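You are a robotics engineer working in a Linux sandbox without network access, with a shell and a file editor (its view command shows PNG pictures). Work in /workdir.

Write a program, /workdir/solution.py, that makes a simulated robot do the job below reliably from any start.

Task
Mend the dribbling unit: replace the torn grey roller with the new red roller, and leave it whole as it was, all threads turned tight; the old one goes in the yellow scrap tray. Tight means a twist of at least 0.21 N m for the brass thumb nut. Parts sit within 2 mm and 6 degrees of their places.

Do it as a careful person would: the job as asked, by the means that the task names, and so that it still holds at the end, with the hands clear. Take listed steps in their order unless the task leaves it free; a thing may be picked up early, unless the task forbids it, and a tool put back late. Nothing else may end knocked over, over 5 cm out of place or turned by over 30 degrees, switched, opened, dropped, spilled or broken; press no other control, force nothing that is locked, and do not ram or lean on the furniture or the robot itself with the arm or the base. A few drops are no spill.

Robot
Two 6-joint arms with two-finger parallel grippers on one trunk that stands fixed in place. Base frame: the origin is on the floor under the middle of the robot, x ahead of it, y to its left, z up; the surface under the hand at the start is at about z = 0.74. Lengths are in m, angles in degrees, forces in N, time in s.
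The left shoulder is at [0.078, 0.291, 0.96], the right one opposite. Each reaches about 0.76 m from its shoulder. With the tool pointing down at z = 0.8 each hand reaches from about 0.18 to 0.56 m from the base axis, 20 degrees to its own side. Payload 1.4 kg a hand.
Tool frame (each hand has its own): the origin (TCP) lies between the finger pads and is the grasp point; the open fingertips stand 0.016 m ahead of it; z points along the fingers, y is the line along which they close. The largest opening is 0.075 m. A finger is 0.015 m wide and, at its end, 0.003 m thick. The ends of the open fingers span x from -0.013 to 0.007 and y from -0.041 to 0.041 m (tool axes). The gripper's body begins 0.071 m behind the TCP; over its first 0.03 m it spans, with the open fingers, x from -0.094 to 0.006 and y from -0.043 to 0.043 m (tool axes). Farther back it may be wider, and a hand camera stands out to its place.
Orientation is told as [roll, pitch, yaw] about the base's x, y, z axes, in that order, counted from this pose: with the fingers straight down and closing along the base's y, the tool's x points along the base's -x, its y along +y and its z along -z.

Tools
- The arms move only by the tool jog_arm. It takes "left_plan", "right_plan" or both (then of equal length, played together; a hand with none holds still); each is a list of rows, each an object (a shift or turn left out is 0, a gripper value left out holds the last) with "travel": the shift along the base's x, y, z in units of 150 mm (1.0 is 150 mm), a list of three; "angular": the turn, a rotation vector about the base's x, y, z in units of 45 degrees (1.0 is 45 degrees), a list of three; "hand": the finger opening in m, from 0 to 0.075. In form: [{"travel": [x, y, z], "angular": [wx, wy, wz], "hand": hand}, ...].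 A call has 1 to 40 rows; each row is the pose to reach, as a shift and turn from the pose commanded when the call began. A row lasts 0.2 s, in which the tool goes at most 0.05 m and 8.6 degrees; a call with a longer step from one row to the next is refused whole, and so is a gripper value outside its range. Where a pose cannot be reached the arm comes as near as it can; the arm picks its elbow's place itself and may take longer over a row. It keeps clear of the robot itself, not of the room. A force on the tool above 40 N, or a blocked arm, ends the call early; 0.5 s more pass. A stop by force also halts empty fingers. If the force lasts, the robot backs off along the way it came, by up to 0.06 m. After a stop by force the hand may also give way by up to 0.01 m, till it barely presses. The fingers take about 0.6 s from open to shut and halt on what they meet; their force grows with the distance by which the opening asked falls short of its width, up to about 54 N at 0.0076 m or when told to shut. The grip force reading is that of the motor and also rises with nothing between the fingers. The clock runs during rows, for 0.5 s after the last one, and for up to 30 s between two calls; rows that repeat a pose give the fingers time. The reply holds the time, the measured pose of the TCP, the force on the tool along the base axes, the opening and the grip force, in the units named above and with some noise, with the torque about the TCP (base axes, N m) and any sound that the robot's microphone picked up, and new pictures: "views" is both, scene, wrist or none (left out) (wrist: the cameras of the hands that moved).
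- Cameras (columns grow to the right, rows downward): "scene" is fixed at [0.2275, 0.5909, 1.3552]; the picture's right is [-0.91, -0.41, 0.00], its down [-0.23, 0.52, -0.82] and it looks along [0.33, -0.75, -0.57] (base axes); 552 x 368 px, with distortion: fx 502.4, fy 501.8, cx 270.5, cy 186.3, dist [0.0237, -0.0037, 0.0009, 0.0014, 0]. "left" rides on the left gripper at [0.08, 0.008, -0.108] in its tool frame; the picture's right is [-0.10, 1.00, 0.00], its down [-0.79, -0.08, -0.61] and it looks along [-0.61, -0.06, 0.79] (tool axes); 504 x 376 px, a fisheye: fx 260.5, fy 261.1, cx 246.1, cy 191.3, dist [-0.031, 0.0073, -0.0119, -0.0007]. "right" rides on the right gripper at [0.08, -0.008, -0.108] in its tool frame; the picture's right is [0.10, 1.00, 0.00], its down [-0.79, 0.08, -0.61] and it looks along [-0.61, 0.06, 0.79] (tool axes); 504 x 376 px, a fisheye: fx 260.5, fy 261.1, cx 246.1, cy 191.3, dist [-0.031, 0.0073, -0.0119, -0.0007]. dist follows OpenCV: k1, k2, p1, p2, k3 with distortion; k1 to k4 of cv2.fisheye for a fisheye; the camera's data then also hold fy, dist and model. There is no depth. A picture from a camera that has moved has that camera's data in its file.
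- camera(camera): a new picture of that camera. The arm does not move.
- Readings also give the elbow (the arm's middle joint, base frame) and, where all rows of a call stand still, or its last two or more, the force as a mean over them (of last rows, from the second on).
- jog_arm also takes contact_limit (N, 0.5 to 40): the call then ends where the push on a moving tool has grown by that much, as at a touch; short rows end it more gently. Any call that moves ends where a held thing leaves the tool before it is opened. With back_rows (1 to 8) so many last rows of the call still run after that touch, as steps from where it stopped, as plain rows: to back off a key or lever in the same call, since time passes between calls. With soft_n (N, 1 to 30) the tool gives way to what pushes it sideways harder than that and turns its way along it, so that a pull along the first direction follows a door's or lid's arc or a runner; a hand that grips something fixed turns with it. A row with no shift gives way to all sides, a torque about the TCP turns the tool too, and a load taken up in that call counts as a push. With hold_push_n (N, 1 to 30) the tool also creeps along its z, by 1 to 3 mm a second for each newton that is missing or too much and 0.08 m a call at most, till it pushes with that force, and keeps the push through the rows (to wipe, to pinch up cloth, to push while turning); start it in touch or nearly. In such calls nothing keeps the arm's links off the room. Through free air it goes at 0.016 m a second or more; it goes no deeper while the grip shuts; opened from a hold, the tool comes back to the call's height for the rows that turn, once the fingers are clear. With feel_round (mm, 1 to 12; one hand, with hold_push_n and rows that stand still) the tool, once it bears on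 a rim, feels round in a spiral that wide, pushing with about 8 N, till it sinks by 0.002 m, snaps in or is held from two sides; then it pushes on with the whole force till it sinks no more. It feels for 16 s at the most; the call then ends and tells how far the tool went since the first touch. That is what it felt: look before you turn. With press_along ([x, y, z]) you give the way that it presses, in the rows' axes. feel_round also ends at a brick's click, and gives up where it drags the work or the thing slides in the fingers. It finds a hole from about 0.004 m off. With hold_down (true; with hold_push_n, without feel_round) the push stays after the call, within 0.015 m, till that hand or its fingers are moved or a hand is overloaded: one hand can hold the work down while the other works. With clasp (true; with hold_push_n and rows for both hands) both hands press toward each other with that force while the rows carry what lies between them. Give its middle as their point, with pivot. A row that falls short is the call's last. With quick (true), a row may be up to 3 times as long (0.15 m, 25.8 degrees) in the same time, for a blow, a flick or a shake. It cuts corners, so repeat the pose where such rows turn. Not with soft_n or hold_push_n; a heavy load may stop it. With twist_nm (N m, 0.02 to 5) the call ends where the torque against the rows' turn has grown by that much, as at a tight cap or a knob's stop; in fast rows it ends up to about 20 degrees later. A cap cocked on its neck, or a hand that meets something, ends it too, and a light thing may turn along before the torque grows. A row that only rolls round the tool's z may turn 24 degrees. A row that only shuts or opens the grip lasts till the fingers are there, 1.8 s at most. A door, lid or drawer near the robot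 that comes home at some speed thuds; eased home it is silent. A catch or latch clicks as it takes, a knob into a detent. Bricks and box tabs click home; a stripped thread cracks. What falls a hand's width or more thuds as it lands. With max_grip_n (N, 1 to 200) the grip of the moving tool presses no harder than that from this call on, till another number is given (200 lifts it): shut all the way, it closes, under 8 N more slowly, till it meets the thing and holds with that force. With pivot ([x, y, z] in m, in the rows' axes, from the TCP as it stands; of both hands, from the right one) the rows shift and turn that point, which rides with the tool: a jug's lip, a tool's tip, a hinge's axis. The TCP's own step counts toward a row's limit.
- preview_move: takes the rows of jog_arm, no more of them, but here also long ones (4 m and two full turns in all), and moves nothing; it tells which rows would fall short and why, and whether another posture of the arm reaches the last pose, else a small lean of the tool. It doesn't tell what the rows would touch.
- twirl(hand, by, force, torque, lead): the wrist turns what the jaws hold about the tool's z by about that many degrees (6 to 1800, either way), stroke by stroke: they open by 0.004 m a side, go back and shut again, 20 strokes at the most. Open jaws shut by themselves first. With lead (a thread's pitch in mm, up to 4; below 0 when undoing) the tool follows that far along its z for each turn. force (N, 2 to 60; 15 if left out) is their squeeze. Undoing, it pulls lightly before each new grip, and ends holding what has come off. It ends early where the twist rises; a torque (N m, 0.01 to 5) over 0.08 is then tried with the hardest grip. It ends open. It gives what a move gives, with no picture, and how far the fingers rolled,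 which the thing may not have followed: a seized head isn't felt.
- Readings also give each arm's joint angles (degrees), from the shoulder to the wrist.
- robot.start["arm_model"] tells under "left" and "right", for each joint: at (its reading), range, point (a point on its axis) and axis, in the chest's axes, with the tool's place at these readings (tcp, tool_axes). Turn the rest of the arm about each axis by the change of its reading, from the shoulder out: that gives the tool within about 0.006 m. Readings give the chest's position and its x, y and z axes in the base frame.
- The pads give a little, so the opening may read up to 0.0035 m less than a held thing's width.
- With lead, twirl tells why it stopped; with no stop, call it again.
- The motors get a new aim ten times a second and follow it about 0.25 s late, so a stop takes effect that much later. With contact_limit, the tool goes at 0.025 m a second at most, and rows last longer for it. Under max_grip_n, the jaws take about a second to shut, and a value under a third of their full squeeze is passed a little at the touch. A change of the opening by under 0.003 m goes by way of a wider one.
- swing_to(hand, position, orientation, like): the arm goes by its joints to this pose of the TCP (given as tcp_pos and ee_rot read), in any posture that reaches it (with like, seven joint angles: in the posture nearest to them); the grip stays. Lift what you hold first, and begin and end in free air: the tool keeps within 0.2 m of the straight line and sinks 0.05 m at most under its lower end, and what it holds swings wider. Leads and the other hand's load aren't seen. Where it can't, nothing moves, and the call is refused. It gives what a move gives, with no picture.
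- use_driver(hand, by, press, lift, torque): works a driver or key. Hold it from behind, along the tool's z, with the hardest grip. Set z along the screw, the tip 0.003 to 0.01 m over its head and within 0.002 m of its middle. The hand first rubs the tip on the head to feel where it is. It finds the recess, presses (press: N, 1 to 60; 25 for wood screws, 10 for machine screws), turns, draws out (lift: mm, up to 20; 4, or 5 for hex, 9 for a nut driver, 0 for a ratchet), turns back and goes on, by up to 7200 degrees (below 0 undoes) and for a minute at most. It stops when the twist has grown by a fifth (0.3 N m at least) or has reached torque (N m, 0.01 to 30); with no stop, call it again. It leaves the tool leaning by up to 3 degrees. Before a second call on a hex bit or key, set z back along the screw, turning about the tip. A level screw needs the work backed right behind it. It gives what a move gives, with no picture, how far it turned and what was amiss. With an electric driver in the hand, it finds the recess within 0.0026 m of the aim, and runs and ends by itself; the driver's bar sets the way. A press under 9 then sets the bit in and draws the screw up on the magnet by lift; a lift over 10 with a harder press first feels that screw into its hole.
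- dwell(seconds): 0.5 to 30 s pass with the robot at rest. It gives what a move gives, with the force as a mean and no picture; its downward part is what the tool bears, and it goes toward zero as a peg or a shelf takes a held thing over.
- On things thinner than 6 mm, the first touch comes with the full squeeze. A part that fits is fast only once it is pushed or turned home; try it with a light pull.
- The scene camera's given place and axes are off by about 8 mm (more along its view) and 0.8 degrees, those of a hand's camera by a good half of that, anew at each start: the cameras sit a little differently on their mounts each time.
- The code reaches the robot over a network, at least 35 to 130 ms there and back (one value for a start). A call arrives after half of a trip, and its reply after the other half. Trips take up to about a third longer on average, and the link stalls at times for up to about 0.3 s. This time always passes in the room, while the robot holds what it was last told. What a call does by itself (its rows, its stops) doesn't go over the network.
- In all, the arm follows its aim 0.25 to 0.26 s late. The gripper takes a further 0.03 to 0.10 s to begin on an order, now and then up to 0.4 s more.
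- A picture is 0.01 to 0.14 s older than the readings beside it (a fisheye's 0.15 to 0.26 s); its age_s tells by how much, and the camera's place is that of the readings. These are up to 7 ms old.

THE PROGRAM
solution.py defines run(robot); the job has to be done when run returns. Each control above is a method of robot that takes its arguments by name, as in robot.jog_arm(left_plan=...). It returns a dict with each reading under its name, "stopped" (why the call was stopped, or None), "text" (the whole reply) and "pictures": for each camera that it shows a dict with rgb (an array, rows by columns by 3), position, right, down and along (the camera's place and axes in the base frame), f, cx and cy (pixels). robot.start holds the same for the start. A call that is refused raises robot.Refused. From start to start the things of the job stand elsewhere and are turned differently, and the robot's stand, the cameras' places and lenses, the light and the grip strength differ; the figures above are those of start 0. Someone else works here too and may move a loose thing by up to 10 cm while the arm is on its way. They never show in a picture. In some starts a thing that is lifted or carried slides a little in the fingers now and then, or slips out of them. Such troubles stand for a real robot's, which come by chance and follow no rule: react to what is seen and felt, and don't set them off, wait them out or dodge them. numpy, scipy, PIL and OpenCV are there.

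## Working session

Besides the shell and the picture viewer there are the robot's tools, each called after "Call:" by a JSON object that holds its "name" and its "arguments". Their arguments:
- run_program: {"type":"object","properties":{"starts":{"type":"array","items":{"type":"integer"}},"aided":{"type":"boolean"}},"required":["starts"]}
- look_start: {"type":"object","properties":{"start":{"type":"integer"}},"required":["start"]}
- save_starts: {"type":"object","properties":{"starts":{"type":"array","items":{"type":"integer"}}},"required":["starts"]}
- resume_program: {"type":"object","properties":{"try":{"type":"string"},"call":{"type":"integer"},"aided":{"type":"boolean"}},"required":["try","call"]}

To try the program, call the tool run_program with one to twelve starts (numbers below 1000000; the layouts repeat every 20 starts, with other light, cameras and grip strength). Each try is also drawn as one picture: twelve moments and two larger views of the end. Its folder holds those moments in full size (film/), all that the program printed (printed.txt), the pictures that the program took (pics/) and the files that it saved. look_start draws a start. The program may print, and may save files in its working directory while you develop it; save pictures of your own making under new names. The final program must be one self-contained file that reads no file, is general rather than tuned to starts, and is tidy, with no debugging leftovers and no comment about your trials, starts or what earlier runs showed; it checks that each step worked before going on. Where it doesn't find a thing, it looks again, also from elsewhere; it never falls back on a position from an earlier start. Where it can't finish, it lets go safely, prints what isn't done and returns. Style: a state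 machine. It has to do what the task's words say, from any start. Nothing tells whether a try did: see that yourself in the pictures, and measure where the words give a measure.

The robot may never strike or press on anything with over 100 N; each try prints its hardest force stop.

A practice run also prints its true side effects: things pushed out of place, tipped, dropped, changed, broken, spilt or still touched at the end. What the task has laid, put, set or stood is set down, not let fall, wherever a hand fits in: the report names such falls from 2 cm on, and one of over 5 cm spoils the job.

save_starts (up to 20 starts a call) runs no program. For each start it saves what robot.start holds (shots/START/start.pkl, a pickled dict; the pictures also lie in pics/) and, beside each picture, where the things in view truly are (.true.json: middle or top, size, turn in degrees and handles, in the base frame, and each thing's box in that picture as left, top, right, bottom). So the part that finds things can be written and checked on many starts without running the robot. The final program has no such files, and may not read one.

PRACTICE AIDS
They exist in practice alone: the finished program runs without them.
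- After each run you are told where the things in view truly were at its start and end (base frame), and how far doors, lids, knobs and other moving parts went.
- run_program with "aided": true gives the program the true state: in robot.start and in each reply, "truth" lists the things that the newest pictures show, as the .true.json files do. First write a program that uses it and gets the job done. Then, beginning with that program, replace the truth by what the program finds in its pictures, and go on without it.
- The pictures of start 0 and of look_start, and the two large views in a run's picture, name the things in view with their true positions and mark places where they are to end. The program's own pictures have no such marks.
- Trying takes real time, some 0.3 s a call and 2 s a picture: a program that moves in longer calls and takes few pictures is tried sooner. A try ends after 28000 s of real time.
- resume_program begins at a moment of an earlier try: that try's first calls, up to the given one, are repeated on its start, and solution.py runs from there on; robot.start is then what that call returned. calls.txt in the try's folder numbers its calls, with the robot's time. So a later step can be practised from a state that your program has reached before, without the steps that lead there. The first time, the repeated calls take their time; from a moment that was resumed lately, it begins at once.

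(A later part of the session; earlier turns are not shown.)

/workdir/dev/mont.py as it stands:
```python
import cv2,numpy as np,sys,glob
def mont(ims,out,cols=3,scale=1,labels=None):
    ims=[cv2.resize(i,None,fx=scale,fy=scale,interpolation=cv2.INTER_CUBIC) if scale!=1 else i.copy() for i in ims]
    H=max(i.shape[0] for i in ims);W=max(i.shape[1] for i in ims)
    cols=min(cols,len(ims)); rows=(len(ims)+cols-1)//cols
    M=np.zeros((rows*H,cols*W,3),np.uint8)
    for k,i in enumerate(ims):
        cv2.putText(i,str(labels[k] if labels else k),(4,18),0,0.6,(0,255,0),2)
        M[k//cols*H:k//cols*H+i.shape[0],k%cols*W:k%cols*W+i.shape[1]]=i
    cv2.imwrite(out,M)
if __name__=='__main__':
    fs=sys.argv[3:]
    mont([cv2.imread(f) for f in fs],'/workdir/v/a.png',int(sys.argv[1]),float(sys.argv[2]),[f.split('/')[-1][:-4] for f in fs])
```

```bash
cd /workdir && cat dev/trace.py dev/x_flip.py dev/ckload.py && cat src/h_carry.py
```

```text
import pickle,time,traceback,os
np.set_printoptions(precision=2,suppress=True,linewidth=200,formatter={'float':lambda x:'%.1f'%x})
LOG=[];DEV={'calls':0}
def fmt(tw): return np.r_[tw[:3]*1000,np.degrees(tw[3:])]
def pz(T): return 'None' if T is None else '(%.0f %.0f %.1f y%.0f t%.0f)'%(*(T[:3,3]*1000),yaw_of(T),np.degrees(np.arccos(min(abs(T[2,2]),1))) if T[2,2]<-0.5 and DEV.get('tool',1) else tilt_of(T))
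_print=print
def say(*a):
    if 'f' not in DEV: DEV['f']=open('trace.txt','w')
    _print('%4d|'%DEV['calls'],*a,flush=True,file=DEV['f'])
def print(*a): say(*a); _print(*[str(x)[:110] for x in a])
def truths(name):
    return ' '.join('%s y%.0f t%.0f'%((np.array(t['centre'])*1000).round().astype(int),t['yaw'],t.get('tilt',-1)) for t in DEV.get('truth') or [] if t['name']==name and 'centre' in t)
class Spy:
    def __init__(s,r): s.r=r; s.start=r.start; s.Refused=r.Refused
    def __getattr__(s,k):
        if k.startswith('__'): raise AttributeError(k)
        def f(**kw):
            DEV['calls']+=1; rep=getattr(s.r,k)(**kw)
            if rep.get('truth'): DEV['truth']=rep['truth']
            extra=[l for l in rep['text'].split('\n') if l.startswith(('stopped','left hand','right hand','sound','the mic','heard')) or 'sound' in l or 'microphone' in l]
            if extra: say('   !',k,extra)
            if k=='jog_arm': DEV.setdefault('tw',[]).append('%.0f'%(100*rep[DEV['job'].bench.hand.name+'_torque'][2]))
            if k=='camera': DEV['pic']=rep['pictures'][kw['camera']]
            return rep
        return f
_th=Spanner.take_hold
def take_hold(self,y): DEV['tw']=[]; _th(self,y)
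Spanner.take_hold=take_hold
def flush():
    if LOG and 'view' in LOG[-1]: LOG[-1]['camera']=LOG[-1].pop('view').camera
_look=Hand.look
def look(self):
    flush(); view=_look(self); b=DEV['job'].bench
    LOG.append(dict(hand=self.name,call=DEV['calls'],pic=DEV['pic'],read=self.read,angles=self.angles,opening=self.opening,mount=self.mount,truth=DEV.get('truth'),camera=view.camera,view=view,unit=b.unit,frames=[p.frame for p in b.parts],lost=[p.lost for p in b.parts],seated=[p.seated for p in b.parts],held=b.parts.index(b.held) if b.held else None,hold=b.hold))
    return view
Hand.look=look
_learn=Hand.learn
def learn(self,T):
    f=DEV.get('fit'); say('    learn',self.name[0],'%.2f n%.0f'%(f.match,f.count),fmt(difference(T,self.pose))); _learn(self,T)
Hand.learn=learn
_Fit=Fit.__init__
def fit_init(self,*a,**k): _Fit(self,*a,**k); DEV['fit']=self
Fit.__init__=fit_init
_refit=refit
def refit(view,colour,pieces,frame,*a):
    s,T=_refit(view,colour,pieces,frame,*a); say('    refit c%d %.2f m%.2f'%(colour,s,DEV['fit'].match),'(%.0f %.0f %.1f y%.0f t%.0f)'%(*(T[:3,3]*1000),yaw_of(T),tilt_of(T)),fmt(difference(T,frame))); return s,T
def wrap_method(cls,name,after=None):
    old=getattr(cls,name)
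    def f(self,*a,**k):
        t0=time.time()
        try: r=old(self,*a,**k)
        except Exception as e:
            if not isinstance(e,Trouble): say(traceback.format_exc())
            raise
        say(' ',name,after(self,r,*a) if after else '','%.0fs'%(time.time()-t0)); return r
    setattr(cls,name,f)
def hs(h): return '%s %s lag %s o%.1f F%s Tz%.2f'%(h.name[0],pz(h.pose),fmt(difference(h.pose,h.goal))[:3],h.opening*1000,h.force,h.torque[2])
wrap_method(Bench,'travel',lambda s,r,*a:hs(s.hand))
wrap_method(Bench,'examine',lambda s,r,p,x:'%s %s %s %s'%(r,x*1000,pz(p.frame),truths(p.name)))
wrap_method(Hand,'creep',lambda s,r,*a:hs(s))
wrap_method(Hand,'press',lambda s,r,*a:hs(s))
wrap_method(Hand,'rise',lambda s,r,*a:hs(s))
wrap_method(Porter,'lift',lambda s,r,p,g,h:p.name+' w%.0f s%.1f '%(g.width*1000,g.slant)+truths(p.name))
wrap_method(Porter,'choose',lambda s,r,*a:pz(r))
wrap_method(Porter,'merits',lambda s,r,*a:str(r.max(axis=(1,2),initial=-np.inf).round(0).tolist()))
wrap_method(Porter,'align',lambda s,r,p,h:str(np.array(s.miss(p))*1000)+truths(s.held.name))
wrap_method(Porter,'lower',lambda s,r,p,x:str(np.array(s.miss(p))*1000)+truths(s.held.name))
wrap_method(Porter,'release',lambda s,r,*a:' | '.join(truths(p.name) for p in s.parts[1:5]))
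wrap_method(Spanner,'__init__',lambda s,r,*a:'%s %d %d'%(s.hand.name,s.low,s.high))
wrap_method(Spanner,'stroke',lambda s,r,*a:'%.0f %s h%.1f %s %s'%(r[0]*360,'STOP' if r[1] else '',s.height*1000,hs(s.hand),truths(s.nut.name)))
wrap_method(Spanner,'comes_off',lambda s,r,*a:str(r))
wrap_method(Spanner,'wring',lambda s,r,*a:'%.2f %s %s %s'%(r,' '.join(DEV.pop('tw',[])[-17:]),hs(s.hand),truths(s.nut.name)))
_identify=identify
def identify(*a):
    s,T=_identify(*a); say('  identify %.2f'%s,pz(T)); return s,T
def snapshot(job):
    b=job.bench
    return dict(job={k:(v.name if isinstance(v,State) else v) for k,v in vars(job).items() if k in ('state','task','surveyed')},unit=b.unit,table=vars(b.table),hand=b.hands.index(b.hand),held=b.parts.index(b.held) if b.held else None,hold=b.hold,grasp=b.grasp and vars(b.grasp),
        parts=[{k:v for k,v in vars(p).items() if k!='kind'} for p in b.parts],
        hands=[dict({k:v for k,v in vars(h).items() if k not in ('robot','nominal','linkage','reply')},zero=h.linkage.zero) for h in b.hands])
def restore(job,robot,path):
    S=pickle.load(open(path,'rb')); b=job.bench
    for k,v in S['job'].items(): setattr(job,k,State[v] if isinstance(v,str) else v)
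    b.unit,b.hold,b.hand=S['unit'],S['hold'],b.hands[S['hand']]; vars(b.table).update(S['table']); b.grasp=Grasp(**S['grasp']) if S.get('grasp') else NUT_GRASP; b.held=None if S['held'] is None else b.parts[S['held']]
    for p,d in zip(b.parts,S['parts']): vars(p).update(d)
    for h,d in zip(b.hands,S['hands']):
        z=d.pop('zero'); vars(h).update(d); h.nominal=Linkage(*h.model); h.linkage=Linkage(*h.model); h.linkage.zero=z
    r=robot.dwell(seconds=0.5)
    for h in b.hands: h.note(r)
_step=Job.step
def step(self):
    if self.surveyed: pickle.dump(snapshot(self),open('ck_%03d_%s.pkl'%(DEV['calls'],self.state.name),'wb'))
    say('==========>',self.state.name,'%.0fs'%(time.time()-DEV['t0'])); _step(self)
Job.step=step
def run(robot):
    DEV['t0']=time.time()
    if 'RESUME' in globals():
        robot.start.setdefault('pictures',{}); S0=pickle.load(open('/workdir/shots/0/start.pkl','rb'))
        spy=Spy(robot); spy.start=S0; job=DEV['job']=Job(spy); restore(job,spy,RESUME); DEV['calls']+=int(os.path.basename(RESUME).split('_')[1])
    else: job=DEV['job']=Job(Spy(robot))
    try: globals().get('main',Job.run)(job)
    finally:
        flush(); import resource; say('maxrss MB',resource.getrusage(resource.RUSAGE_SELF).ru_maxrss//1024,'cpu',time.process_time())
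        pickle.dump(dict(log=LOG,table=(job.bench.table.room,job.bench.table.height),start={k:v for k,v in robot.start.items() if k!='pictures'}),open('log.pkl','wb'))

def place_at(b,part,places):
    grasps,sources=part.kind.rescues,turned(part,[part.frame])
    start=b.merits(part,grasps,sources); taking=start.max(axis=2)
    values=np.minimum(taking,b.merits(part,grasps,turned(part,places),np.isfinite(taking)).max(axis=2,initial=-np.inf))
    if not np.isfinite(values.max()): return False
    b.take(part,grasps,sources,start,values); b.put(places); return True
def main(job):
    b=job.bench; job.step(); job.step()
    rng=np.random.default_rng(int(b.hand.robot.start['pictures']['scene']['rgb'].astype(int).sum()))
    nut=[n for n in b.nuts if not n.seated][0]
    for rolls in ((80,),(80,90,180),(80,)):
        try:
            for roll in rolls:
                places=b.parking(nut,(roll,)); places=[places[i] for i in rng.permutation(len(places))]
                if roll==90: places=[p for p in places if abs(wrap(yaw_of(p)-180))<95]
                if not any(place_at(b,nut,places[k:k+3]) for k in range(0,len(places),3)): say('#### SKIP',roll)
        except Trouble as t: say('#### SETUP TROUBLE',t); job.troubles[job.task]=1; job.recover()
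        say('######## SCENARIO',rolls,'(%.0f %.0f) t%.0f top%.0f'%(*nut.frame[:2,3]*1000,tilt_of(nut.frame),np.degrees(np.arctan2(nut.frame[1,2],nut.frame[0,2]))),truths(nut.name)); trouble=False; b.sprawls=[]
        for k in range(8):
            try:
                if trouble: job.troubles[job.task]=1; trouble=False; job.recover()
                if tilt_of(nut.frame)<10: break
                b.carry(nut,b.parking(nut)); say('#### STEP t%.0f'%tilt_of(nut.frame),truths(nut.name))
            except Trouble as t: say('#### TROUBLE',t); trouble=True
        say('######## RESULT',k,truths(nut.name))
    job.get_clear(); b.park()
from lib import *
import os
class R:
    class Refused(Exception): pass
def ckload(run,name):
    r=R(); r.start=pickle.load(open('/workdir/shots/0/start.pkl','rb'))
    job=Job(r); b=job.bench; S=pickle.load(open(f'/workdir/runs/{run}/{name}','rb'))
    for k,v in S['job'].items(): setattr(job,k,State[v] if isinstance(v,str) else v)
    b.unit,b.hold,b.hand=S['unit'],S['hold'],b.hands[S['hand']]; vars(b.table).update(S['table']); b.grasp=Grasp(**S['grasp']) if S.get('grasp') else NUT_GRASP; b.held=None if S['held'] is None else b.parts[S['held']]
    for p,d in zip(b.parts,S['parts']): vars(p).update(d)
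    for h,d in zip(b.hands,S['hands']):
        z=d.pop('zero'); vars(h).update(d); h.nominal=Linkage(*h.model); h.linkage=Linkage(*h.model); h.linkage.zero=z
    return job,b


# ---------------------------------------------------------------------------------- carrying

def turned(part, frames):
    """These poses of a part, each in all the turns that leave the part the same."""
    return [frame @ spin for frame in frames for spin in part.kind.turns]


class Porter(Bench):
    """Chooses grasps and free spots, picks parts up and puts them down."""

    def merit(self, hand, part, frames, grasps):
        """How comfortably a hand holds a part, by grasp and pose, and gets there; minus infinity where it cannot."""
        frames = np.reshape(frames, (-1, 4, 4))
        tools = frames @ np.reshape([grasp.tool for grasp in grasps], (-1, 1, 4, 4))
        values = np.full(tools.shape[:2], -np.inf)
        pairs = np.argwhere((tools[..., 2, 2] < -0.62) & (np.abs(tools[..., 2, 1]) < 0.45))
        ways = np.reshape([grasps[row].way_out(frames[column]) for row, column in pairs], (-1, 3))
        ends = np.array([tools[tuple(pairs.T)]] * 2)
        ends[1, :, :3, 3] += HOVER * ways + 20 * MM * Z
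        scene = self.scene(part)
        for (row, column), way, ease in zip(pairs, ways, hand.ease(ends).min(axis=0) - 4 if len(pairs) else ()):
            if ease > 0:
                room, drawback = self.room_for(part, frames[column], grasps[row], way, scene)
                values[row, column] = min(room, ease, 16) - drawback
        return values

    def room_for(self, part, frame, grasp, way, scene):
        """The room that the hand and a part have on their way from a pose, and what else speaks against it."""
        (centres, radii, tips), tool = hand_spheres(grasp.opening), frame @ grasp.tool
        path = np.r_[np.outer(vec(0, 7, 14, 22, 32, 45), way), HOVER * way + np.outer(vec(20, 45), Z)]
        for shifts in (path[:1], path):
            swept = (apply(tool, centres) + shifts[:, None]).reshape(-1, 3)
            known, unknown = (values.reshape(len(shifts), -1) / MM
                              for values in self.clearances(swept, np.tile(radii, len(shifts)), scene))
            least = min(5 * known[:, tips].min(), 1.5 * (known[:, ~tips].min() - 3))
            if least <= 0:
                return -np.inf, 0
        carried = (apply(frame, part.kind.shape.points[::4]) + path[2:5, None]).reshape(-1, 3)
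        if distance_to(scene, carried).min() < -2 * MM or distance_to([(part.kind.shape, frame)], swept).min() < 0.5 * MM:
            return -np.inf, 0
        crowding = np.clip(8 - unknown[0, ~tips].min(), 0, 40) + np.clip(-unknown[0, tips].min(), 0, 20)
        failures = sum(gap(tool, other) < 0.025 for other in self.mishaps)
        return least, grasp.cost + 0.4 * crowding + 12 * abs(tool[2, 1]) + 8 * failures

    def merits(self, part, grasps, frames, wanted=True):
        """Merit by hand, grasp and pose; of the hands' grasps only the wanted ones are rated."""
        table = np.full((len(self.hands), len(grasps), len(frames)), -np.inf)
        for hand, rated, marks in zip(self.hands, table, np.broadcast_to(wanted, table.shape[:2])):
            rated[marks] = self.merit(hand, part, frames, list(itertools.compress(grasps, marks)))
        return table

    def parking(self, part, rolls=(0,)):
        """Poses for a part on bare table, clear of everything, as near to the unit as may be."""
        shape, scene = part.kind.shape, self.scene(part)
        grid = np.array([(x, y, 0) for x in np.arange(-0.21, 0.04, 0.015) for y in np.arange(-0.3, 0.31, 0.015)])
        grid = self.unit[:3, 3] + grid[np.argsort(np.linalg.norm(grid + 0.05 * X, axis=1))]
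        spots = []
        for yaw in part.kind.yaws if rolls == (0,) else range(0, 360, 30):
            points = grid[:, None] + apply(spun(Z, yaw), shape.points[::4] * [1, 1, 0])
            things = distance_to(scene, (points + 5 * MM * Z).reshape(-1, 3)).reshape(len(grid), -1)
            free = grid[(self.table.at(self.table.room, points).min(axis=1) > 16 * MM) & (things.min(axis=1) > 32 * MM)]
            for _ in range(5 if rolls == (0,) else 3):
                if len(free):
                    for roll in rolls:
                        attitude = spun(Z, yaw) @ spun(Y, roll)
                        spots.append(shifted(attitude, free[0] - Z * apply(attitude, shape.points)[:, 2].min()))
                    free = free[np.linalg.norm(free - free[0], axis=1) > 0.06]
        return spots

    def stands(self, part):
        """Groups of free poses for a part, the best first; rolled over, it lies best where a hand can roll it back."""
        yield self.parking(part)
        for rolls in part.kind.rolls:
            places = [place for place in self.parking(part, rolls) if all(gap(place, other) > 0.06 for other in self.sprawls)]
            if places:
                tools = [tool_at(place[:3, 3], yaw_of(place) + 180, 46) for place in places]
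                handy = np.max([hand.ease(tools) for hand in self.hands], axis=0) > 10
                yield list(itertools.compress(places, handy))
                yield list(itertools.compress(places, ~handy))

    def detour(self, part, taking, leaving):
        """Merit, by hand, grasp and free spot, of stopping there for another grasp; and the spots."""
        spots = self.parking(part)
        wanted = [np.isfinite(table) & (table >= np.sort(table, axis=None)[-3]) for table in (taking, leaving)]
        between = self.merits(part, part.kind.grasps, turned(part, spots), wanted[0] | wanted[1])
        between = between.reshape(*taking.shape, len(spots), len(part.kind.turns)).max(axis=3)
        onward = np.minimum(between, leaving[..., None]).max(axis=(0, 1))
        return np.minimum(np.minimum(between, taking[..., None]), onward), spots

    def carry(self, part, places):
        """Takes a part to one of some places, or a step nearer to where a grasp gets it there."""
        grasps, sources = part.kind.grasps, turned(part, [part.frame])
        start = self.merits(part, grasps, sources)
        taking, leaving = start.max(axis=2), self.merits(part, grasps, turned(part, places)).max(axis=2, initial=-np.inf)
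        values, by_spot = np.minimum(taking, leaving), None
        if values.max() < 3 and np.isfinite(taking.max()):
            table, spots = self.detour(part, taking, leaving)
            if table.max(initial=-np.inf) > values.max() + 4:
                values, by_spot = table.max(axis=2), table
        if not np.isfinite(values.max()):
            return self.rescue(part)
        best = self.take(part, grasps, sources, start, values)
        self.put(places if by_spot is None else [spot for spot, value in zip(spots, by_spot[best]) if value > values[best] - 2])

    def rescue(self, part):
        """Takes an awkwardly lying part as it can be had, and sets it down as near to upright as it gets."""
        grasps, sources = part.kind.rescues, turned(part, [part.frame])
        start = self.merits(part, grasps, sources)
        taking, self.sprawls = start.max(axis=2), self.sprawls + sources
        for places in self.stands(part):
            leaving = self.merits(part, grasps, turned(part, places), np.isfinite(taking))
            values = np.minimum(taking, leaving.max(axis=2, initial=-np.inf))
            if np.isfinite(values.max()):
                self.take(part, grasps, sources, start, values)
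                return self.set_down()
        raise Trouble(f"no hand can take the {part.name} as it lies")

    def take(self, part, grasps, sources, start, values):
        """Picks a part up with the hand and the grasp of most value, and tells which they are."""
        best = np.unravel_index(np.argmax(values + [[hand is self.hand] for hand in self.hands]), values.shape)
        self.use(self.hands[best[0]])
        part.frame = sources[start[best].argmax()]
        self.pick(part, grasps[best[1]])
        return best

    def pick(self, part, grasp):
        hand, way = self.hand, grasp.way_out(part.frame)
        self.mishaps.append(part.frame @ grasp.tool)
        self.travel(shifted(part.frame @ grasp.tool, way * HOVER), grasp.opening)
        for height, slack in ((18 * MM, 5), (0, 2)):
            view, planned = self.look(part.seated), part.frame
            shifts, turns = ((0.5, 0.5, 0.5), (0.3, 0.3, 0.3)) if part.seated else ((slack, slack, slack / 2), (0.8, 0.8, slack))
            if not self.sight(view, part, shifts, turns) or gap(part.frame, planned) > 0.025:
                part.lose()
                raise Trouble(f"the {part.name} is no longer where it was seen")
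            if part is self.new and height == 0:
                self.check_gear(view)
            hand.creep(shifted(part.frame @ grasp.tool, way * height))
        self.mishaps.pop()
        hand.grip(grasp.width - 9 * MM)
        part.frame = part.frame @ spun(Z, grasp.askew)
        self.lift(part, grasp, 30 * MM)

    def check_gear(self, view):
        """Makes sure at which end the new roller has its gear."""
        part, basis = self.new, freedom((2, 2, 2), (1, 1, 2))
        (kept, _), (swapped, frame) = (refit(view, RED, alone(part.kind), part.frame @ spun(Z, half), self.in_view(part),
                                             basis, (7, 3, 3)) for half in (0, 180))
        if swapped > kept:
            part.lies_at(frame)
            raise Trouble("the new roller lies the other way round")

    def lift(self, part, grasp, height):
        """Lifts the part that the fingers have shut on, and sees how it sits in them."""
        hand = self.hand
        self.held, self.grasp, self.hold, part.seated = part, grasp, inverse(hand.pose) @ part.frame, False
        self.feel_hold()
        hand.move(shifted(hand.goal, grasp.way_out(part.frame) * height), 0.008)
        self.see_hold(self.look())

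    def holds(self):
        return self.held is not None and abs(self.hand.opening - self.grasp.width + 1 * MM) < 4 * MM

    def feel_hold(self):
        if not self.holds():
            raise Trouble(f"the fingers do not hold the {self.held.name}")

    def see_hold(self, view, needed=False):
        """Brings up to date how the held part sits between the fingers."""
        self.feel_hold()
        part, tool, fits = self.held, self.hand.pose, []
        for basis, reaches in ((freedom((1.5, 1, 1.5), (1, 3, 1), tool), (10, 5, 3, 3)),
                               (freedom((5, 1, 5), (2, 12, 2), tool), (40, 20, 10, 5, 3, 3))):
            fits.append(refit(view, part.kind.colour, alone(part.kind), tool @ self.hold, self.in_view(part), basis, reaches))
            if surest(fits)[0] > QUITE_SURE:
                break
        sure, frame = surest(fits)
        if sure > SURE:
            self.hold = inverse(tool) @ frame
        elif needed:
            raise Trouble(f"the {part.name} does not show between the fingers")

    def choose(self, places):
        """The best of some places for the held part, as it sits in the fingers now; None if none will do."""
        frames, grasp, here = turned(self.held, places), replace(self.grasp, tool=inverse(self.hold)), self.hand.goal
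        values = self.merit(self.hand, self.held, frames, [grasp])[0] - [gap(frame @ grasp.tool, here) / 0.03 for frame in frames]
        return frames[values.argmax()] if np.isfinite(values).any() else None

    def set_down(self):
        """Puts the held part on a free spot, upright if the hand can."""
        for places in self.stands(self.held):
            if self.choose(places) is not None:
                return self.put(places)
        raise Trouble(f"there is no free spot for the {self.held.name}")

    def put(self, places):
        """Sets the held part down in its seat, in the tray or on the table."""
        part, hand, place = self.held, self.hand, self.choose(places)
        if place is None:
            raise Trouble(f"the {part.name} does not get to its place as it is held")
        seating = norm((self.unit @ part.seat - place)[:3, 3]) < 10 * MM
        heights = part.kind.hovers if seating else (35 * MM, 10 * MM)
        self.travel(shifted(place, Z * heights[0]) @ inverse(self.hold))
        view = self.look(seating)
        self.see_hold(view, seating)
        if not seating:
            place = self.confirm(view, place)
        for _ in range(3 if seating else 1):
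            for height in heights[1:]:
                hand.creep(shifted(place, Z * height) @ inverse(self.hold))
                self.see_hold(self.look(seating), seating)
            if seating:
                self.align(place, heights[-1])
            if self.lower(place, seating):
                return self.release(place, seating)
        raise Trouble(f"the {part.name} does not go down into its place")

    def confirm(self, view, place):
        """Sees that the tray, or the bare table, is still under a place; gives the place as it is now."""
        tray, part = self.tray, self.held
        if self.in_tray(place):
            within = inverse(tray.frame) @ place
            if not self.sight(view, tray, (6, 6, 3), (1, 1, 4), (30, 14, 7, 3)):
                tray.lose()
                raise Trouble("the tray is no longer where it was seen")
            return tray.frame @ within
        self.table.add(view, self.in_view(), shaded=True)
        if self.table.at(self.table.room, apply(place, part.kind.shape.points)).min() < 6 * MM:
            raise Trouble(f"something lies where the {part.name} was to go")
        return place

    def in_tray(self, frame):
        return not self.tray.lost and (np.abs(inverse(self.tray.frame) @ frame)[:3, 3] < vec(50, 75, 30)).all()

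    def miss(self, place):
        """How far the held part is from a place, along the table and upward."""
        frame, ends = self.hand.pose @ self.hold, np.outer([-0.4, 0.4], Y) * self.held.kind.length
        errors = apply(frame, ends) - apply(place, ends)
        return np.linalg.norm(errors[:, :2], axis=1).max(), errors[:, 2].mean()

    def align(self, place, height):
        for _ in range(3):
            if self.miss(place)[0] < 1 * MM:
                return
            self.hand.rise(6 * MM)
            self.hand.creep(shifted(place, Z * height) @ inverse(self.hold))
            self.see_hold(self.look(True), True)

    def lower(self, place, seating):
        """Lets the held part sink, feeling for the way in where it catches on a rim; tells whether it is down."""
        hand = self.hand
        try:
            hand.press(int(self.miss(place)[1] / (2 * MM)) + 4)
            for options in ({}, {"feel_round": 3}, {})[:3 if seating else 1]:
                if self.miss(place)[1] > 3 * MM:
                    hand.press(5 if options else min(int(self.miss(place)[1] / (2 * MM)) + 3, 20), **options)
        finally:
            hand.rest()
        self.feel_hold()
        return self.miss(place)[1] < (3.5 if seating else 8) * MM

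    def release(self, place, seating):
        part, hand = self.held, self.hand
        hand.grip(self.grasp.width + 11 * MM)
        self.held, part.frame = None, place if seating else hand.pose @ self.hold
        hand.move(shifted(hand.goal, self.grasp.way_out(place) * 30 * MM), 0.008)
        if not self.sight(self.look(seating), part, (2, 2, 2), (4, 4, 3), (14, 7, 3, 3)):
            part.lose()
            raise Trouble(f"the {part.name} is not where it was put")
        if seating and norm((part.frame - place)[:3, 3]) > part.kind.play:
            raise Trouble(f"the {part.name} does not sit in its seat")
        part.seated = seating
        part.lies_at(place if seating else part.frame)

    def let_go(self):
        """As a last resort, lowers what is held till it bears on something and opens the fingers."""
        if self.held:
            self.hand.press(39)
            self.hand.rest()
            self.hand.grip(self.grasp.opening)
            self.held = None
            self.hand.rise(HOVER)
```

```bash
cd /workdir && cat src/i_job.py && cat src/a_geo.py
```

```text
# -------------------------------------------------------------------------------- thumb nuts

PITCH, THREAD_TURNS = 1 * MM, 6
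NUT_GRASP, NUT_OPEN, NUT_SHUT = on_nut(0), 38 * MM, 18 * MM
# Twists as read, in N m; the joints' friction may account for 0.12 of them.
FREE_TWIST, SLIP_TWIST, TIGHT_TWIST = 0.2, 0.35, 0.44


class Spanner:
    """Turns a thumb nut on its stud, stroke by stroke, with a hand that leans to reach it."""

    def __init__(self, bench, nut):
        self.bench, self.nut, self.seat = bench, nut, bench.unit @ nut.seat
        windows = [(self.window(hand), hand) for hand in bench.hands]
        (self.low, self.high), self.hand = max(windows, key=lambda pair: np.ptp(pair[0]) + 25 * (pair[1] is bench.hand))
        if self.high - self.low < 30:
            raise Trouble("no hand has room to turn the thumb nut")

    @property
    def height(self):
        return self.nut.frame[2, 3] - self.seat[2, 3]

    def grasp(self, yaw, lift=0.0):
        return shifted(self.seat @ on_nut(yaw).tool, Z * (self.height + lift))

    def window(self, hand):
        """The widest range of yaws, 120 degrees at the most, in which a hand's joints are at ease."""
        yaws = np.arange(-110, 111, 5)
        eases = hand.ease([self.grasp(yaw) for yaw in yaws])
        ranges = [(end - start, eases[start:end + 1].min(), start, end)
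                  for start in range(len(yaws)) for end in range(start, min(start + 25, len(yaws)))]
        _, _, start, end = max((entry for entry in ranges if entry[1] > 16), default=(0, 0, 0, 0))
        return yaws[start], yaws[end]

    def yaw(self):
        return yaw_of(inverse(self.seat) @ self.hand.pose)

    def arc(self, start, end, lift=0.0):
        return [self.grasp(yaw, lift) for yaw in np.linspace(start, end, int(abs(end - start) / 5) + 2)]

    def approach(self, start, end):
        """Comes over the nut and sees where the hand truly is along the strokes to come."""
        bench, hand = self.bench, self.hand
        bench.use(hand)
        bench.travel(self.grasp(end, 35 * MM), NUT_OPEN)
        bench.look(True)
        for yaw in (end, (start + end) / 2, start):
            hand.play(hand.rows(hand.chain(self.arc(self.yaw(), yaw, 14 * MM))))
            bench.look(True)

    def take_hold(self, yaw):
        """Opens the fingers, swings back above the nut and grips it again."""
        hand = self.hand
        back = hand.chain(self.arc(self.yaw(), yaw, 12 * MM))
        down = hand.chain([self.grasp(yaw)], back[-1])
        hand.play([hand.target, back[1], back[1]] + hand.rows(back[1:], pace=1.2) + back[-1:] + hand.rows(down, 0.006), NUT_OPEN)
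        hand.grip(NUT_SHUT)
        if abs(hand.opening - NUT_GRASP.width + 1 * MM) > 4 * MM or gap(hand.pose, hand.goal) > 8 * MM:
            raise Trouble("the fingers missed the thumb nut")

    def stroke(self, start, end, **options):
        """One grip and turn; tells by how many turns it moved the nut, and whether it was stopped."""
        self.take_hold(start)
        before, stopped = self.yaw(), False
        try:
            self.hand.play(self.hand.rows(self.hand.chain(self.arc(start, end))), **options)
        except Stopped:
            stopped = True
        turns = (self.yaw() - before) / 360
        self.nut.frame = shifted(self.seat, Z * np.clip(self.height + turns * PITCH, 0, NUT_KIND.thread))
        return abs(turns), stopped

    def comes_off(self):
        """Pulls lightly at the gripped nut; a free one rises with the hand."""
        hand, before = self.hand, self.hand.pose[2, 3]
        try:
            hand.rise(11 * MM)
        except Stopped:
            return False
        free = hand.pose[2, 3] - before > 6 * MM and hand.opening > NUT_GRASP.width - 5 * MM
        if free:
            self.nut.frame = shifted(self.nut.frame, Z * (hand.pose[2, 3] - before))
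        else:
            hand.rise(-11 * MM)
        return free

    def unscrew(self):
        """Turns the nut till it comes off the stud, and lifts it."""
        self.approach(self.low, self.high)
        turns, self.nut.tight = self.height / PITCH, False
        while turns < THREAD_TURNS + 0.05:
            turns += max(self.stroke(self.low, self.high)[0], 0.1)
        for _ in range(3 * THREAD_TURNS):
            self.stroke(self.low, (self.low + 2 * self.high) / 3)
            if self.comes_off():
                return self.bench.lift(self.nut, NUT_GRASP, 18 * MM)
            self.stroke(self.low, self.high)
        raise Trouble("the thumb nut does not come off")

    def screw_on(self):
        """Runs the nut down till it bears on the bridge, and tightens it."""
        self.approach(self.high, self.low)
        turns = 0.0
        while turns < 2 * THREAD_TURNS:
            moved, stopped = self.stroke(self.high, self.low, twist_nm=0.2)
            turns += max(moved, 0.1)
            if stopped and self.tighten():
                self.hand.grip(NUT_OPEN)
                self.hand.rest()
                self.hand.rise(30 * MM)
                return
        raise Trouble("the thumb nut does not get tight")

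    def tighten(self):
        """Tells whether the nut got tight: the twist reached its mark, or held till the fingers slipped."""
        peaks = []
        for start in self.high - np.array([8, 20, 33]):
            peaks.append(self.wring(start))
            if not FREE_TWIST < peaks[-1] < TIGHT_TWIST:
                return peaks[-1] >= TIGHT_TWIST
        return sorted(peaks)[1] > SLIP_TWIST

    def wring(self, start):
        """Grips the nut and turns it on in small steps; gives the highest twist that lasted over two of them."""
        hand, twists, peak = self.hand, [0.0], 0.0
        self.take_hold(start)
        for yaw in np.arange(start - 3, max(start - 45, self.low), -3):
            hand.play(hand.chain([self.grasp(yaw)])[1:] * 2)
            twists.append(hand.torque[2])
            peak = max(peak, min(twists[-1], twists[-2] + 0.05))
            if peak >= TIGHT_TWIST or twists[-1] < peak - 0.2 or (peak < FREE_TWIST and start - yaw > 18):
                break
        return peak


# ------------------------------------------------------------------------- the state machine

State = Enum("State", "SURVEY REMOVE_NUT REMOVE_BRIDGE SCRAP_OLD FIT_NEW FIT_BRIDGE FIT_NUT INSPECT RECOVER GIVE_UP DONE")
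TASKS = {State.SURVEY: "find the unit, the new roller and the tray", State.REMOVE_NUT: "take the thumb nuts off",
         State.REMOVE_BRIDGE: "take the bridge off", State.SCRAP_OLD: "put the torn roller in the tray",
         State.FIT_NEW: "fit the new roller", State.FIT_BRIDGE: "put the bridge back",
         State.FIT_NUT: "screw the thumb nuts on tight", State.INSPECT: "look the unit over"}
TROUBLES, VISITS, INSPECTIONS = 8, 20, 3


class Job:
    """Each state's method does one step and gives the next state; trouble leads to RECOVER."""

    def __init__(self, robot):
        # A picture or a pose that makes no sense ends in one of the last two errors.
        self.bench, self.setbacks = Porter(robot), (Trouble, robot.Refused, ValueError, cv2.error)
        self.state = self.task = State.SURVEY
        self.troubles, self.visits, self.surveyed = Counter(), Counter(), False

    def run(self):
        while self.state is not State.DONE:
            self.step()

    def step(self):
        if self.state in TASKS:
            self.task = self.state
            self.visits[self.task] += 1
        if self.troubles[self.task] >= TROUBLES or self.visits[self.task] > VISITS:
            self.state = State.GIVE_UP
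        try:
            self.state = getattr(self, self.state.name.lower())()
        except self.setbacks as trouble:
            print(f"Trying to {TASKS[self.task]}: {trouble}")
            self.troubles[self.task] += 1
            self.state = State.RECOVER

    def next_state(self):
        """What is to be done next, as things stand."""
        bench = self.bench
        if not self.surveyed:
            return State.SURVEY
        scrapped = bench.in_tray(bench.old.frame)
        if not (bench.new.seated and bench.bridge.seated) and not all(nut.on_table for nut in bench.nuts):
            return State.REMOVE_NUT
        if not bench.new.seated and not bench.bridge.on_table:
            return State.REMOVE_BRIDGE
        steps = ((scrapped, State.SCRAP_OLD), (bench.new.seated, State.FIT_NEW), (bench.bridge.seated, State.FIT_BRIDGE),
                 (all(nut.tight for nut in bench.nuts), State.FIT_NUT))
        return next((state for done, state in steps if not done), State.INSPECT)

    def survey(self):
        self.bench.calibrate()
        self.bench.survey()
        self.surveyed = True
        return self.next_state()

    def remove_nut(self):
        bench = self.bench
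        nut = min((nut for nut in bench.nuts if not nut.on_table), key=lambda nut: nut.seated)
        if nut.seated:
            Spanner(bench, nut).unscrew()
            bench.set_down()
        else:
            bench.carry(nut, bench.parking(nut))
        return self.next_state()

    def remove_bridge(self):
        bench = self.bench
        bench.carry(bench.bridge, bench.parking(bench.bridge))
        return self.next_state()

    def scrap_old(self):
        bench = self.bench
        beds = [upright(vec(0, y, 19), yaw + half) for y in (-17, 17) for yaw in (-35, 0, 35) for half in (0, 180)]
        bench.carry(bench.old, [bench.tray.frame @ bed for bed in beds])
        return self.next_state()

    def fit(self, part):
        self.bench.carry(part, [shifted(self.bench.unit @ part.seat, Z * part.kind.thread)])
        return self.next_state()

    def fit_new(self):
        return self.fit(self.bench.new)

    def fit_bridge(self):
        return self.fit(self.bench.bridge)

    def fit_nut(self):
        nut = min((nut for nut in self.bench.nuts if not nut.tight), key=lambda nut: (nut.on_table, not nut.seated))
        if not nut.seated:
            return self.fit(nut)
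        Spanner(self.bench, nut).screw_on()
        nut.tight = True
        return self.next_state()

    def inspect(self):
        """Measures each part's place in the unit, sees the torn roller in the tray, and takes the hands away."""
        bench = self.bench
        bench.verify_unit()
        try:
            bench.verify(bench.old, bench.look_closely(bench.old.frame[:3, 3]))
        except Trouble:
            bench.tray.lose()
            raise
        if self.next_state() is not State.INSPECT:
            return self.next_state() if self.visits[State.INSPECT] < INSPECTIONS else State.GIVE_UP
        bench.park()
        print("The new roller is in, both thumb nuts are tight and the torn roller lies in the tray.")
        return State.DONE

    def recover(self):
        """Gets clear, sets down what is held, and finds again what was lost."""
        bench = self.bench
        self.get_clear()
        if bench.held:
            bench.see_hold(bench.look())
            bench.set_down()
        if self.surveyed:
            for part in reversed(bench.parts):
                if part.lost:
                    bench.search(part)
            if self.troubles[self.task] % 3 == 0:
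                bench.verify_unit()
        return self.next_state()

    def get_clear(self):
        bench, hand = self.bench, self.bench.hand
        if not bench.holds():
            if bench.held:
                bench.held.frame = hand.pose @ bench.hold
                bench.held.lose()
                bench.held = None
            hand.grip(min(hand.opening + 12 * MM, 0.075))
        clear = shifted(hand.goal, Z * max(TABLE_Z + 0.115 - hand.goal[2, 3], 0))
        try:
            hand.move(clear, 0.008)
        except Trouble:
            hand.move(shifted(clear, X * np.clip(0.42 - clear[0, 3], -25 * MM, 25 * MM)), 0.008)

    def give_up(self):
        """Lets go of what is held where it has something under it, takes the hands away and tells what is left."""
        bench = self.bench
        for action in (self.get_clear, lambda: bench.held and bench.set_down(), bench.let_go, bench.park):
            try:
                action()
            except self.setbacks as trouble:
                print(f"Letting go: {trouble}")
        print("Not done: " + "; ".join(task for state, task in TASKS.items() if state.value >= self.task.value))
        return State.DONE


def run(robot):
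    Job(robot).run()
"""Mend the dribbling unit: swap the torn grey roller for the new red one.

The wrist cameras fit edge models of the unit and its parts to every picture, which gives the
hand's true place whatever the joint readings say. A state machine takes the unit apart, swaps
the roller, puts the unit together again and checks each step by sight or by touch.
"""
import itertools
from collections import Counter
from dataclasses import dataclass, replace
from enum import Enum
from functools import cache

import cv2
import numpy as np
from scipy import ndimage
from scipy.spatial import ConvexHull
from scipy.spatial.transform import Rotation

MM = 0.001
TABLE_Z = 0.74
X, Y, Z = np.eye(3)
FINGERS_DOWN = np.diag([-1.0, 1.0, -1.0])


# ---------------------------------------------------------------------------------- geometry

def vec(*millimetres):
    return np.array(millimetres, float) * MM


def norm(v):
    return float(np.linalg.norm(v))


def unit_vector(v):
    return v / (np.linalg.norm(v, axis=-1, keepdims=True) + 1e-12)


def wrap(degrees):
    return (degrees + 180) % 360 - 180


def turn(rotvec):
    return cv2.Rodrigues(np.array(rotvec, float))[0]


def rotvec_of(matrices):
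    return Rotation.from_matrix(matrices.reshape(-1, 3, 3)).as_rotvec().reshape(matrices.shape[:-1])


def pose(position=(0, 0, 0), rotation=np.eye(3)):
    result = np.eye(4)
    result[:3, :3], result[:3, 3] = rotation, position
    return result


def inverse(frame):
    return pose(-frame[:3, :3].T @ frame[:3, 3], frame[:3, :3].T)


def apply(frame, points):
    return points @ frame[:3, :3].T + frame[:3, 3]


def upright(position, yaw=0.0):
    return pose(position, turn(Z * np.radians(yaw)))


def yaw_of(frame):
    return float(np.degrees(np.arctan2(-frame[0, 1], frame[1, 1])))


def shifted(frame, shift):
    return pose(frame[:3, 3] + shift, frame[:3, :3])


def nudged(frame, twist, about=None):
    """The frame turned by twist[3:] about a point (its origin by default), then shifted."""
    about = frame[:3, 3] if about is None else about
    rotation = turn(twist[3:])
    return pose(about + twist[:3] + rotation @ (frame[:3, 3] - about), rotation @ frame[:3, :3])


def difference(goal, frame):
    """The twist by which nudged() takes the frame to the goal."""
    rotation = goal[..., :3, :3] @ frame[..., :3, :3].swapaxes(-1, -2)
    return np.concatenate([(goal - frame)[..., :3, 3], rotvec_of(rotation)], axis=-1)


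def gap(first, second):
    """One length for how far two poses lie apart; a radian counts as 0.1 m."""
    return norm(difference(first, second) * [1, 1, 1, 0.1, 0.1, 0.1])


def spun(axis, degrees):
    return pose(rotation=turn(axis * np.radians(degrees)))


def tilt_of(frame):
    return float(np.degrees(np.arccos(np.clip(frame[2, 2], -1, 1))))


def tool_at(point, yaw, lean, pinch=np.zeros(3)):
    """The tool with the given point of it at a place, leaning forward from fingers down."""
    axes = turn(Z * np.radians(yaw)) @ turn(-Y * np.radians(lean)) @ FINGERS_DOWN
    return pose(point - axes @ pinch, axes)
```

```bash
cd /workdir && export OMP_NUM_THREADS=1 OPENBLAS_NUM_THREADS=1 && tail -12 runs/044_start516/calls.txt | cut -c1-900; grep -n "travel\|SCENARIO\|SKIP\|TROUBLE\|! " runs/044_start516/trace.txt | tail -12; cat dev/lib.py | head -30; cat dev/resc.py
```

```text
176 371.3 s dwell
177 371.4 s camera
178 373.1 s jog_arm
179 375.6 s jog_arm
180 376.8 s dwell
181 376.9 s camera
182 380.9 s jog_arm
183 382.1 s dwell
184 382.2 s camera
185 385.3 s jog_arm
186 386.4 s dwell
187 386.5 s camera
99: 128|   travel r (388 -14 849.9 y18 t22) lag [-1.4 0.0 -0.1] o74.9 F[3.6 4.4 -0.7] Tz0.03 3s
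139: 130| ######## SCENARIO (80,) (390 -13) t1 top-83 [507 102 803] y-90 t0 [386 -10 747] y109 t0
143: 131|   travel r (238 -361 971.7 y0 t5) lag [-1.7 -1.0 1.7] o74.9 F[-0.2 0.3 -1.9] Tz-0.03 9s
144: 132|   travel l (388 -20 803.2 y-140 t30) lag [1.8 -2.4 -1.0] o44.0 F[-1.4 3.8 1.2] Tz0.01 5s
155: 143|   travel l (373 118 795.7 y-30 t50) lag [-1.2 0.2 -0.9] o25.7 F[0.8 -0.6 -0.2] Tz0.01 8s
168: 155|   travel l (386 116 808.2 y-31 t18) lag [-0.1 -0.1 1.4] o43.6 F[-4.2 2.2 0.4] Tz0.02 5s
179: 166|   travel l (377 116 796.0 y-30 t25) lag [-1.3 0.8 -1.9] o26.9 F[3.4 -1.3 -2.0] Tz-0.05 3s
188: 177| #### SETUP TROUBLE the brass thumb nut is not where it was put
190: 182|   travel l (403 101 850.4 y-109 t22) lag [-0.4 0.5 0.4] o75.0 F[-3.0 1.7 0.6] Tz0.00 3s
192: 185|   travel l (403 100 849.3 y-48 t22) lag [0.2 -0.5 -0.7] o75.0 F[-0.9 -0.5 -1.1] Tz0.01 2s
230: 187| ######## SCENARIO (80, 90, 180) (397 104) t1 top145 [507 102 803] y-90 t0 [394 106 747] y-121 t0
238:  File "solution.py", line 1177, in travel
import glob,pickle,sys
for _f in sorted(glob.glob('/workdir/src/[a-y]_*.py')): exec(compile(open(_f).read(),_f,'exec'))
from mont import mont
np.set_printoptions(precision=2,suppress=True,linewidth=200)
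def draw(view,moving,others=(),s=3,box=None,gamma=0.6,pad=12,col=None):
    im=(255*np.clip(view.rgb[:,:,::-1]/255.,0,1)**gamma).astype(np.uint8)
    e=Edges(view,list(moving),list(others),3)
    if box is None:
        if len(e.pixels)==0: box=(0,0,504,376)
        else:
            lo=np.maximum(e.pixels.min(0)-pad,0).astype(int);hi=(e.pixels.max(0)+pad).astype(int); box=(*lo,*hi)
    x0,y0,x1,y1=box
    c=cv2.resize(im[y0:y1,x0:x1],None,fx=s,fy=s,interpolation=cv2.INTER_CUBIC)
    if len(e.pixels):
      pl,w=e.nearest(np.zeros(len(e.pixels)),0.8)
      for p,ww in zip(e.pixels,w):
        q=((p-[x0,y0]+.5)*s-.5)*16
        cv2.circle(c,(int(q[0]),int(q[1])),14,col or ((0,255,0) if ww>0.3 else (0,0,255)),-1,cv2.LINE_AA,4)
    return c
def load(run):
    D=pickle.load(open(f'/workdir/runs/{run}/log.pkl','rb'))
    for l in D['log']:
        v=View(l['pic']); v.camera=l['camera']; l['view']=v; l['tool']=l['camera']@inverse(l['mount'])
    return D
def ortho(view,origin,u,v,ur,vr,s=8,gamma=0.7,step=5):
    us=np.arange(ur[0],ur[1],1/s); vs=np.arange(vr[0],vr[1],1/s)
    P=origin+us[None,:,None]*u*MM+vs[:,None,None]*v*MM
    px=view.project(P).astype(np.float32)
    im=cv2.remap((255*np.clip(view.rgb[:,:,::-1]/255.,0,1)**gamma).astype(np.uint8),px[...,0],px[...,1],cv2.INTER_CUBIC)
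    for a in range(int(np.ceil(ur[0]/step))*step,int(ur[1]),step):
import sys,time; sys.path.insert(0,'/workdir/dev')
from ckload import *
cv2.setNumThreads(1)
LOG=[]
def pick(s,part,g):
    s.held,s.grasp,s.hold=part,g,inverse(g.tool)@spun(Z,g.askew); part.seated=False
    T=part.frame@g.tool; s.hand.target=s.hand.angles=s.hand.joints(T); LOG.append('%s%.0f/%.0f'%(s.hand.name[0],yaw_of(T),np.degrees(np.arcsin(T[2,0]))))
    if s.hand.target is None: s.hand.target=s.hand.angles=ELBOW_UP; LOG.append('NOJ')
def rest(part,T):
    t=tilt_of(T); ax=unit_vector(np.cross(Z,T[:3,2]))
    goal=0 if t<25 else t
    if part.kind is NUT_KIND and t>25: goal=96 if t<130 else 180
    T=pose(T[:3,3],turn(ax*np.radians(goal-t))@T[:3,:3]) if abs(goal-t)>0.01 else T
    return shifted(T,Z*(TABLE_Z-apply(T,part.kind.shape.points)[:,2].min()))
def put(s,places):
    part=s.held; place=s.choose(places)
    if place is None: raise Trouble('put')
    s.held=None; part.seated=norm((s.unit@part.seat-place)[:3,3])<0.01
    T=place@inverse(s.hold); LOG[-1]+='>%.0f/%.0f t%.0f'%(yaw_of(T),np.degrees(np.arcsin(T[2,0])),tilt_of(place))
    part.lies_at(place if part.seated else rest(part,place))
Porter.pick=pick; Porter.put=put; Porter.use=lambda s,h:setattr(s,'hand',h)
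def trial(run,ck,idx,frame=None,roll=None,rng=None):
    job,b=ckload(run,ck); part=b.parts[idx]; LOG.clear(); t0=time.time()
    while frame is None:
        T=upright(np.r_[b.unit[:2,3]+rng.uniform([-0.24,-0.2],[0.12,0.25]),0],rng.uniform(0,360))@spun(Y,roll); T=rest(part,T)
        P=apply(T,part.kind.shape.points)
        if distance_to(b.scene(part),P).min()>0.012 and b.table.at(b.table.height,P).max()==0: frame=T
    part.lies_at(frame); part.seated=False; f=part.frame; res='LOOP'
    for k in range(6):
        try: b.carry(part,[shifted(b.unit@part.seat,Z*part.kind.thread)])
        except Trouble as t: res='FAIL '+str(t)[:30]; break
        if part.seated: res='ok'; break
    print(run[-3:],part.name[:5],'(%.0f %.0f) t%.0f top%.0f'%(*f[:2,3]*1000,tilt_of(f),np.degrees(np.arctan2(f[1,2],f[0,2]))),res,len(LOG),' '.join(LOG) if res!='ok' or len(sys.argv)>4 else '','%.0fs'%(time.time()-t0),flush=True)
if __name__=='__main__':
    rng=np.random.default_rng(int(sys.argv[1])); what=sys.argv[2]
    if what=='516':
        for ck in ('ck_393_FIT_NUT.pkl','ck_369_FIT_NUT.pkl'): trial('043_start516',ck,0,ckload('043_start516',ck)[1].nuts[0].frame)
    else:
      for n in range(int(sys.argv[3])):
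        run=os.path.basename(rng.choice(sorted(glob.glob('/workdir/runs/04[23]_*'))))
        ck=os.path.basename(sorted(glob.glob(f'/workdir/runs/{run}/ck_*_%s.pkl'%('FIT_NUT' if what=='nut' else 'FIT_BRIDGE')))[0])
        trial(run,ck,0 if what=='nut' else 2,None,rng.choice([96,180] if what=='nut' else [40,90,111,122,198,-90]),rng)
```

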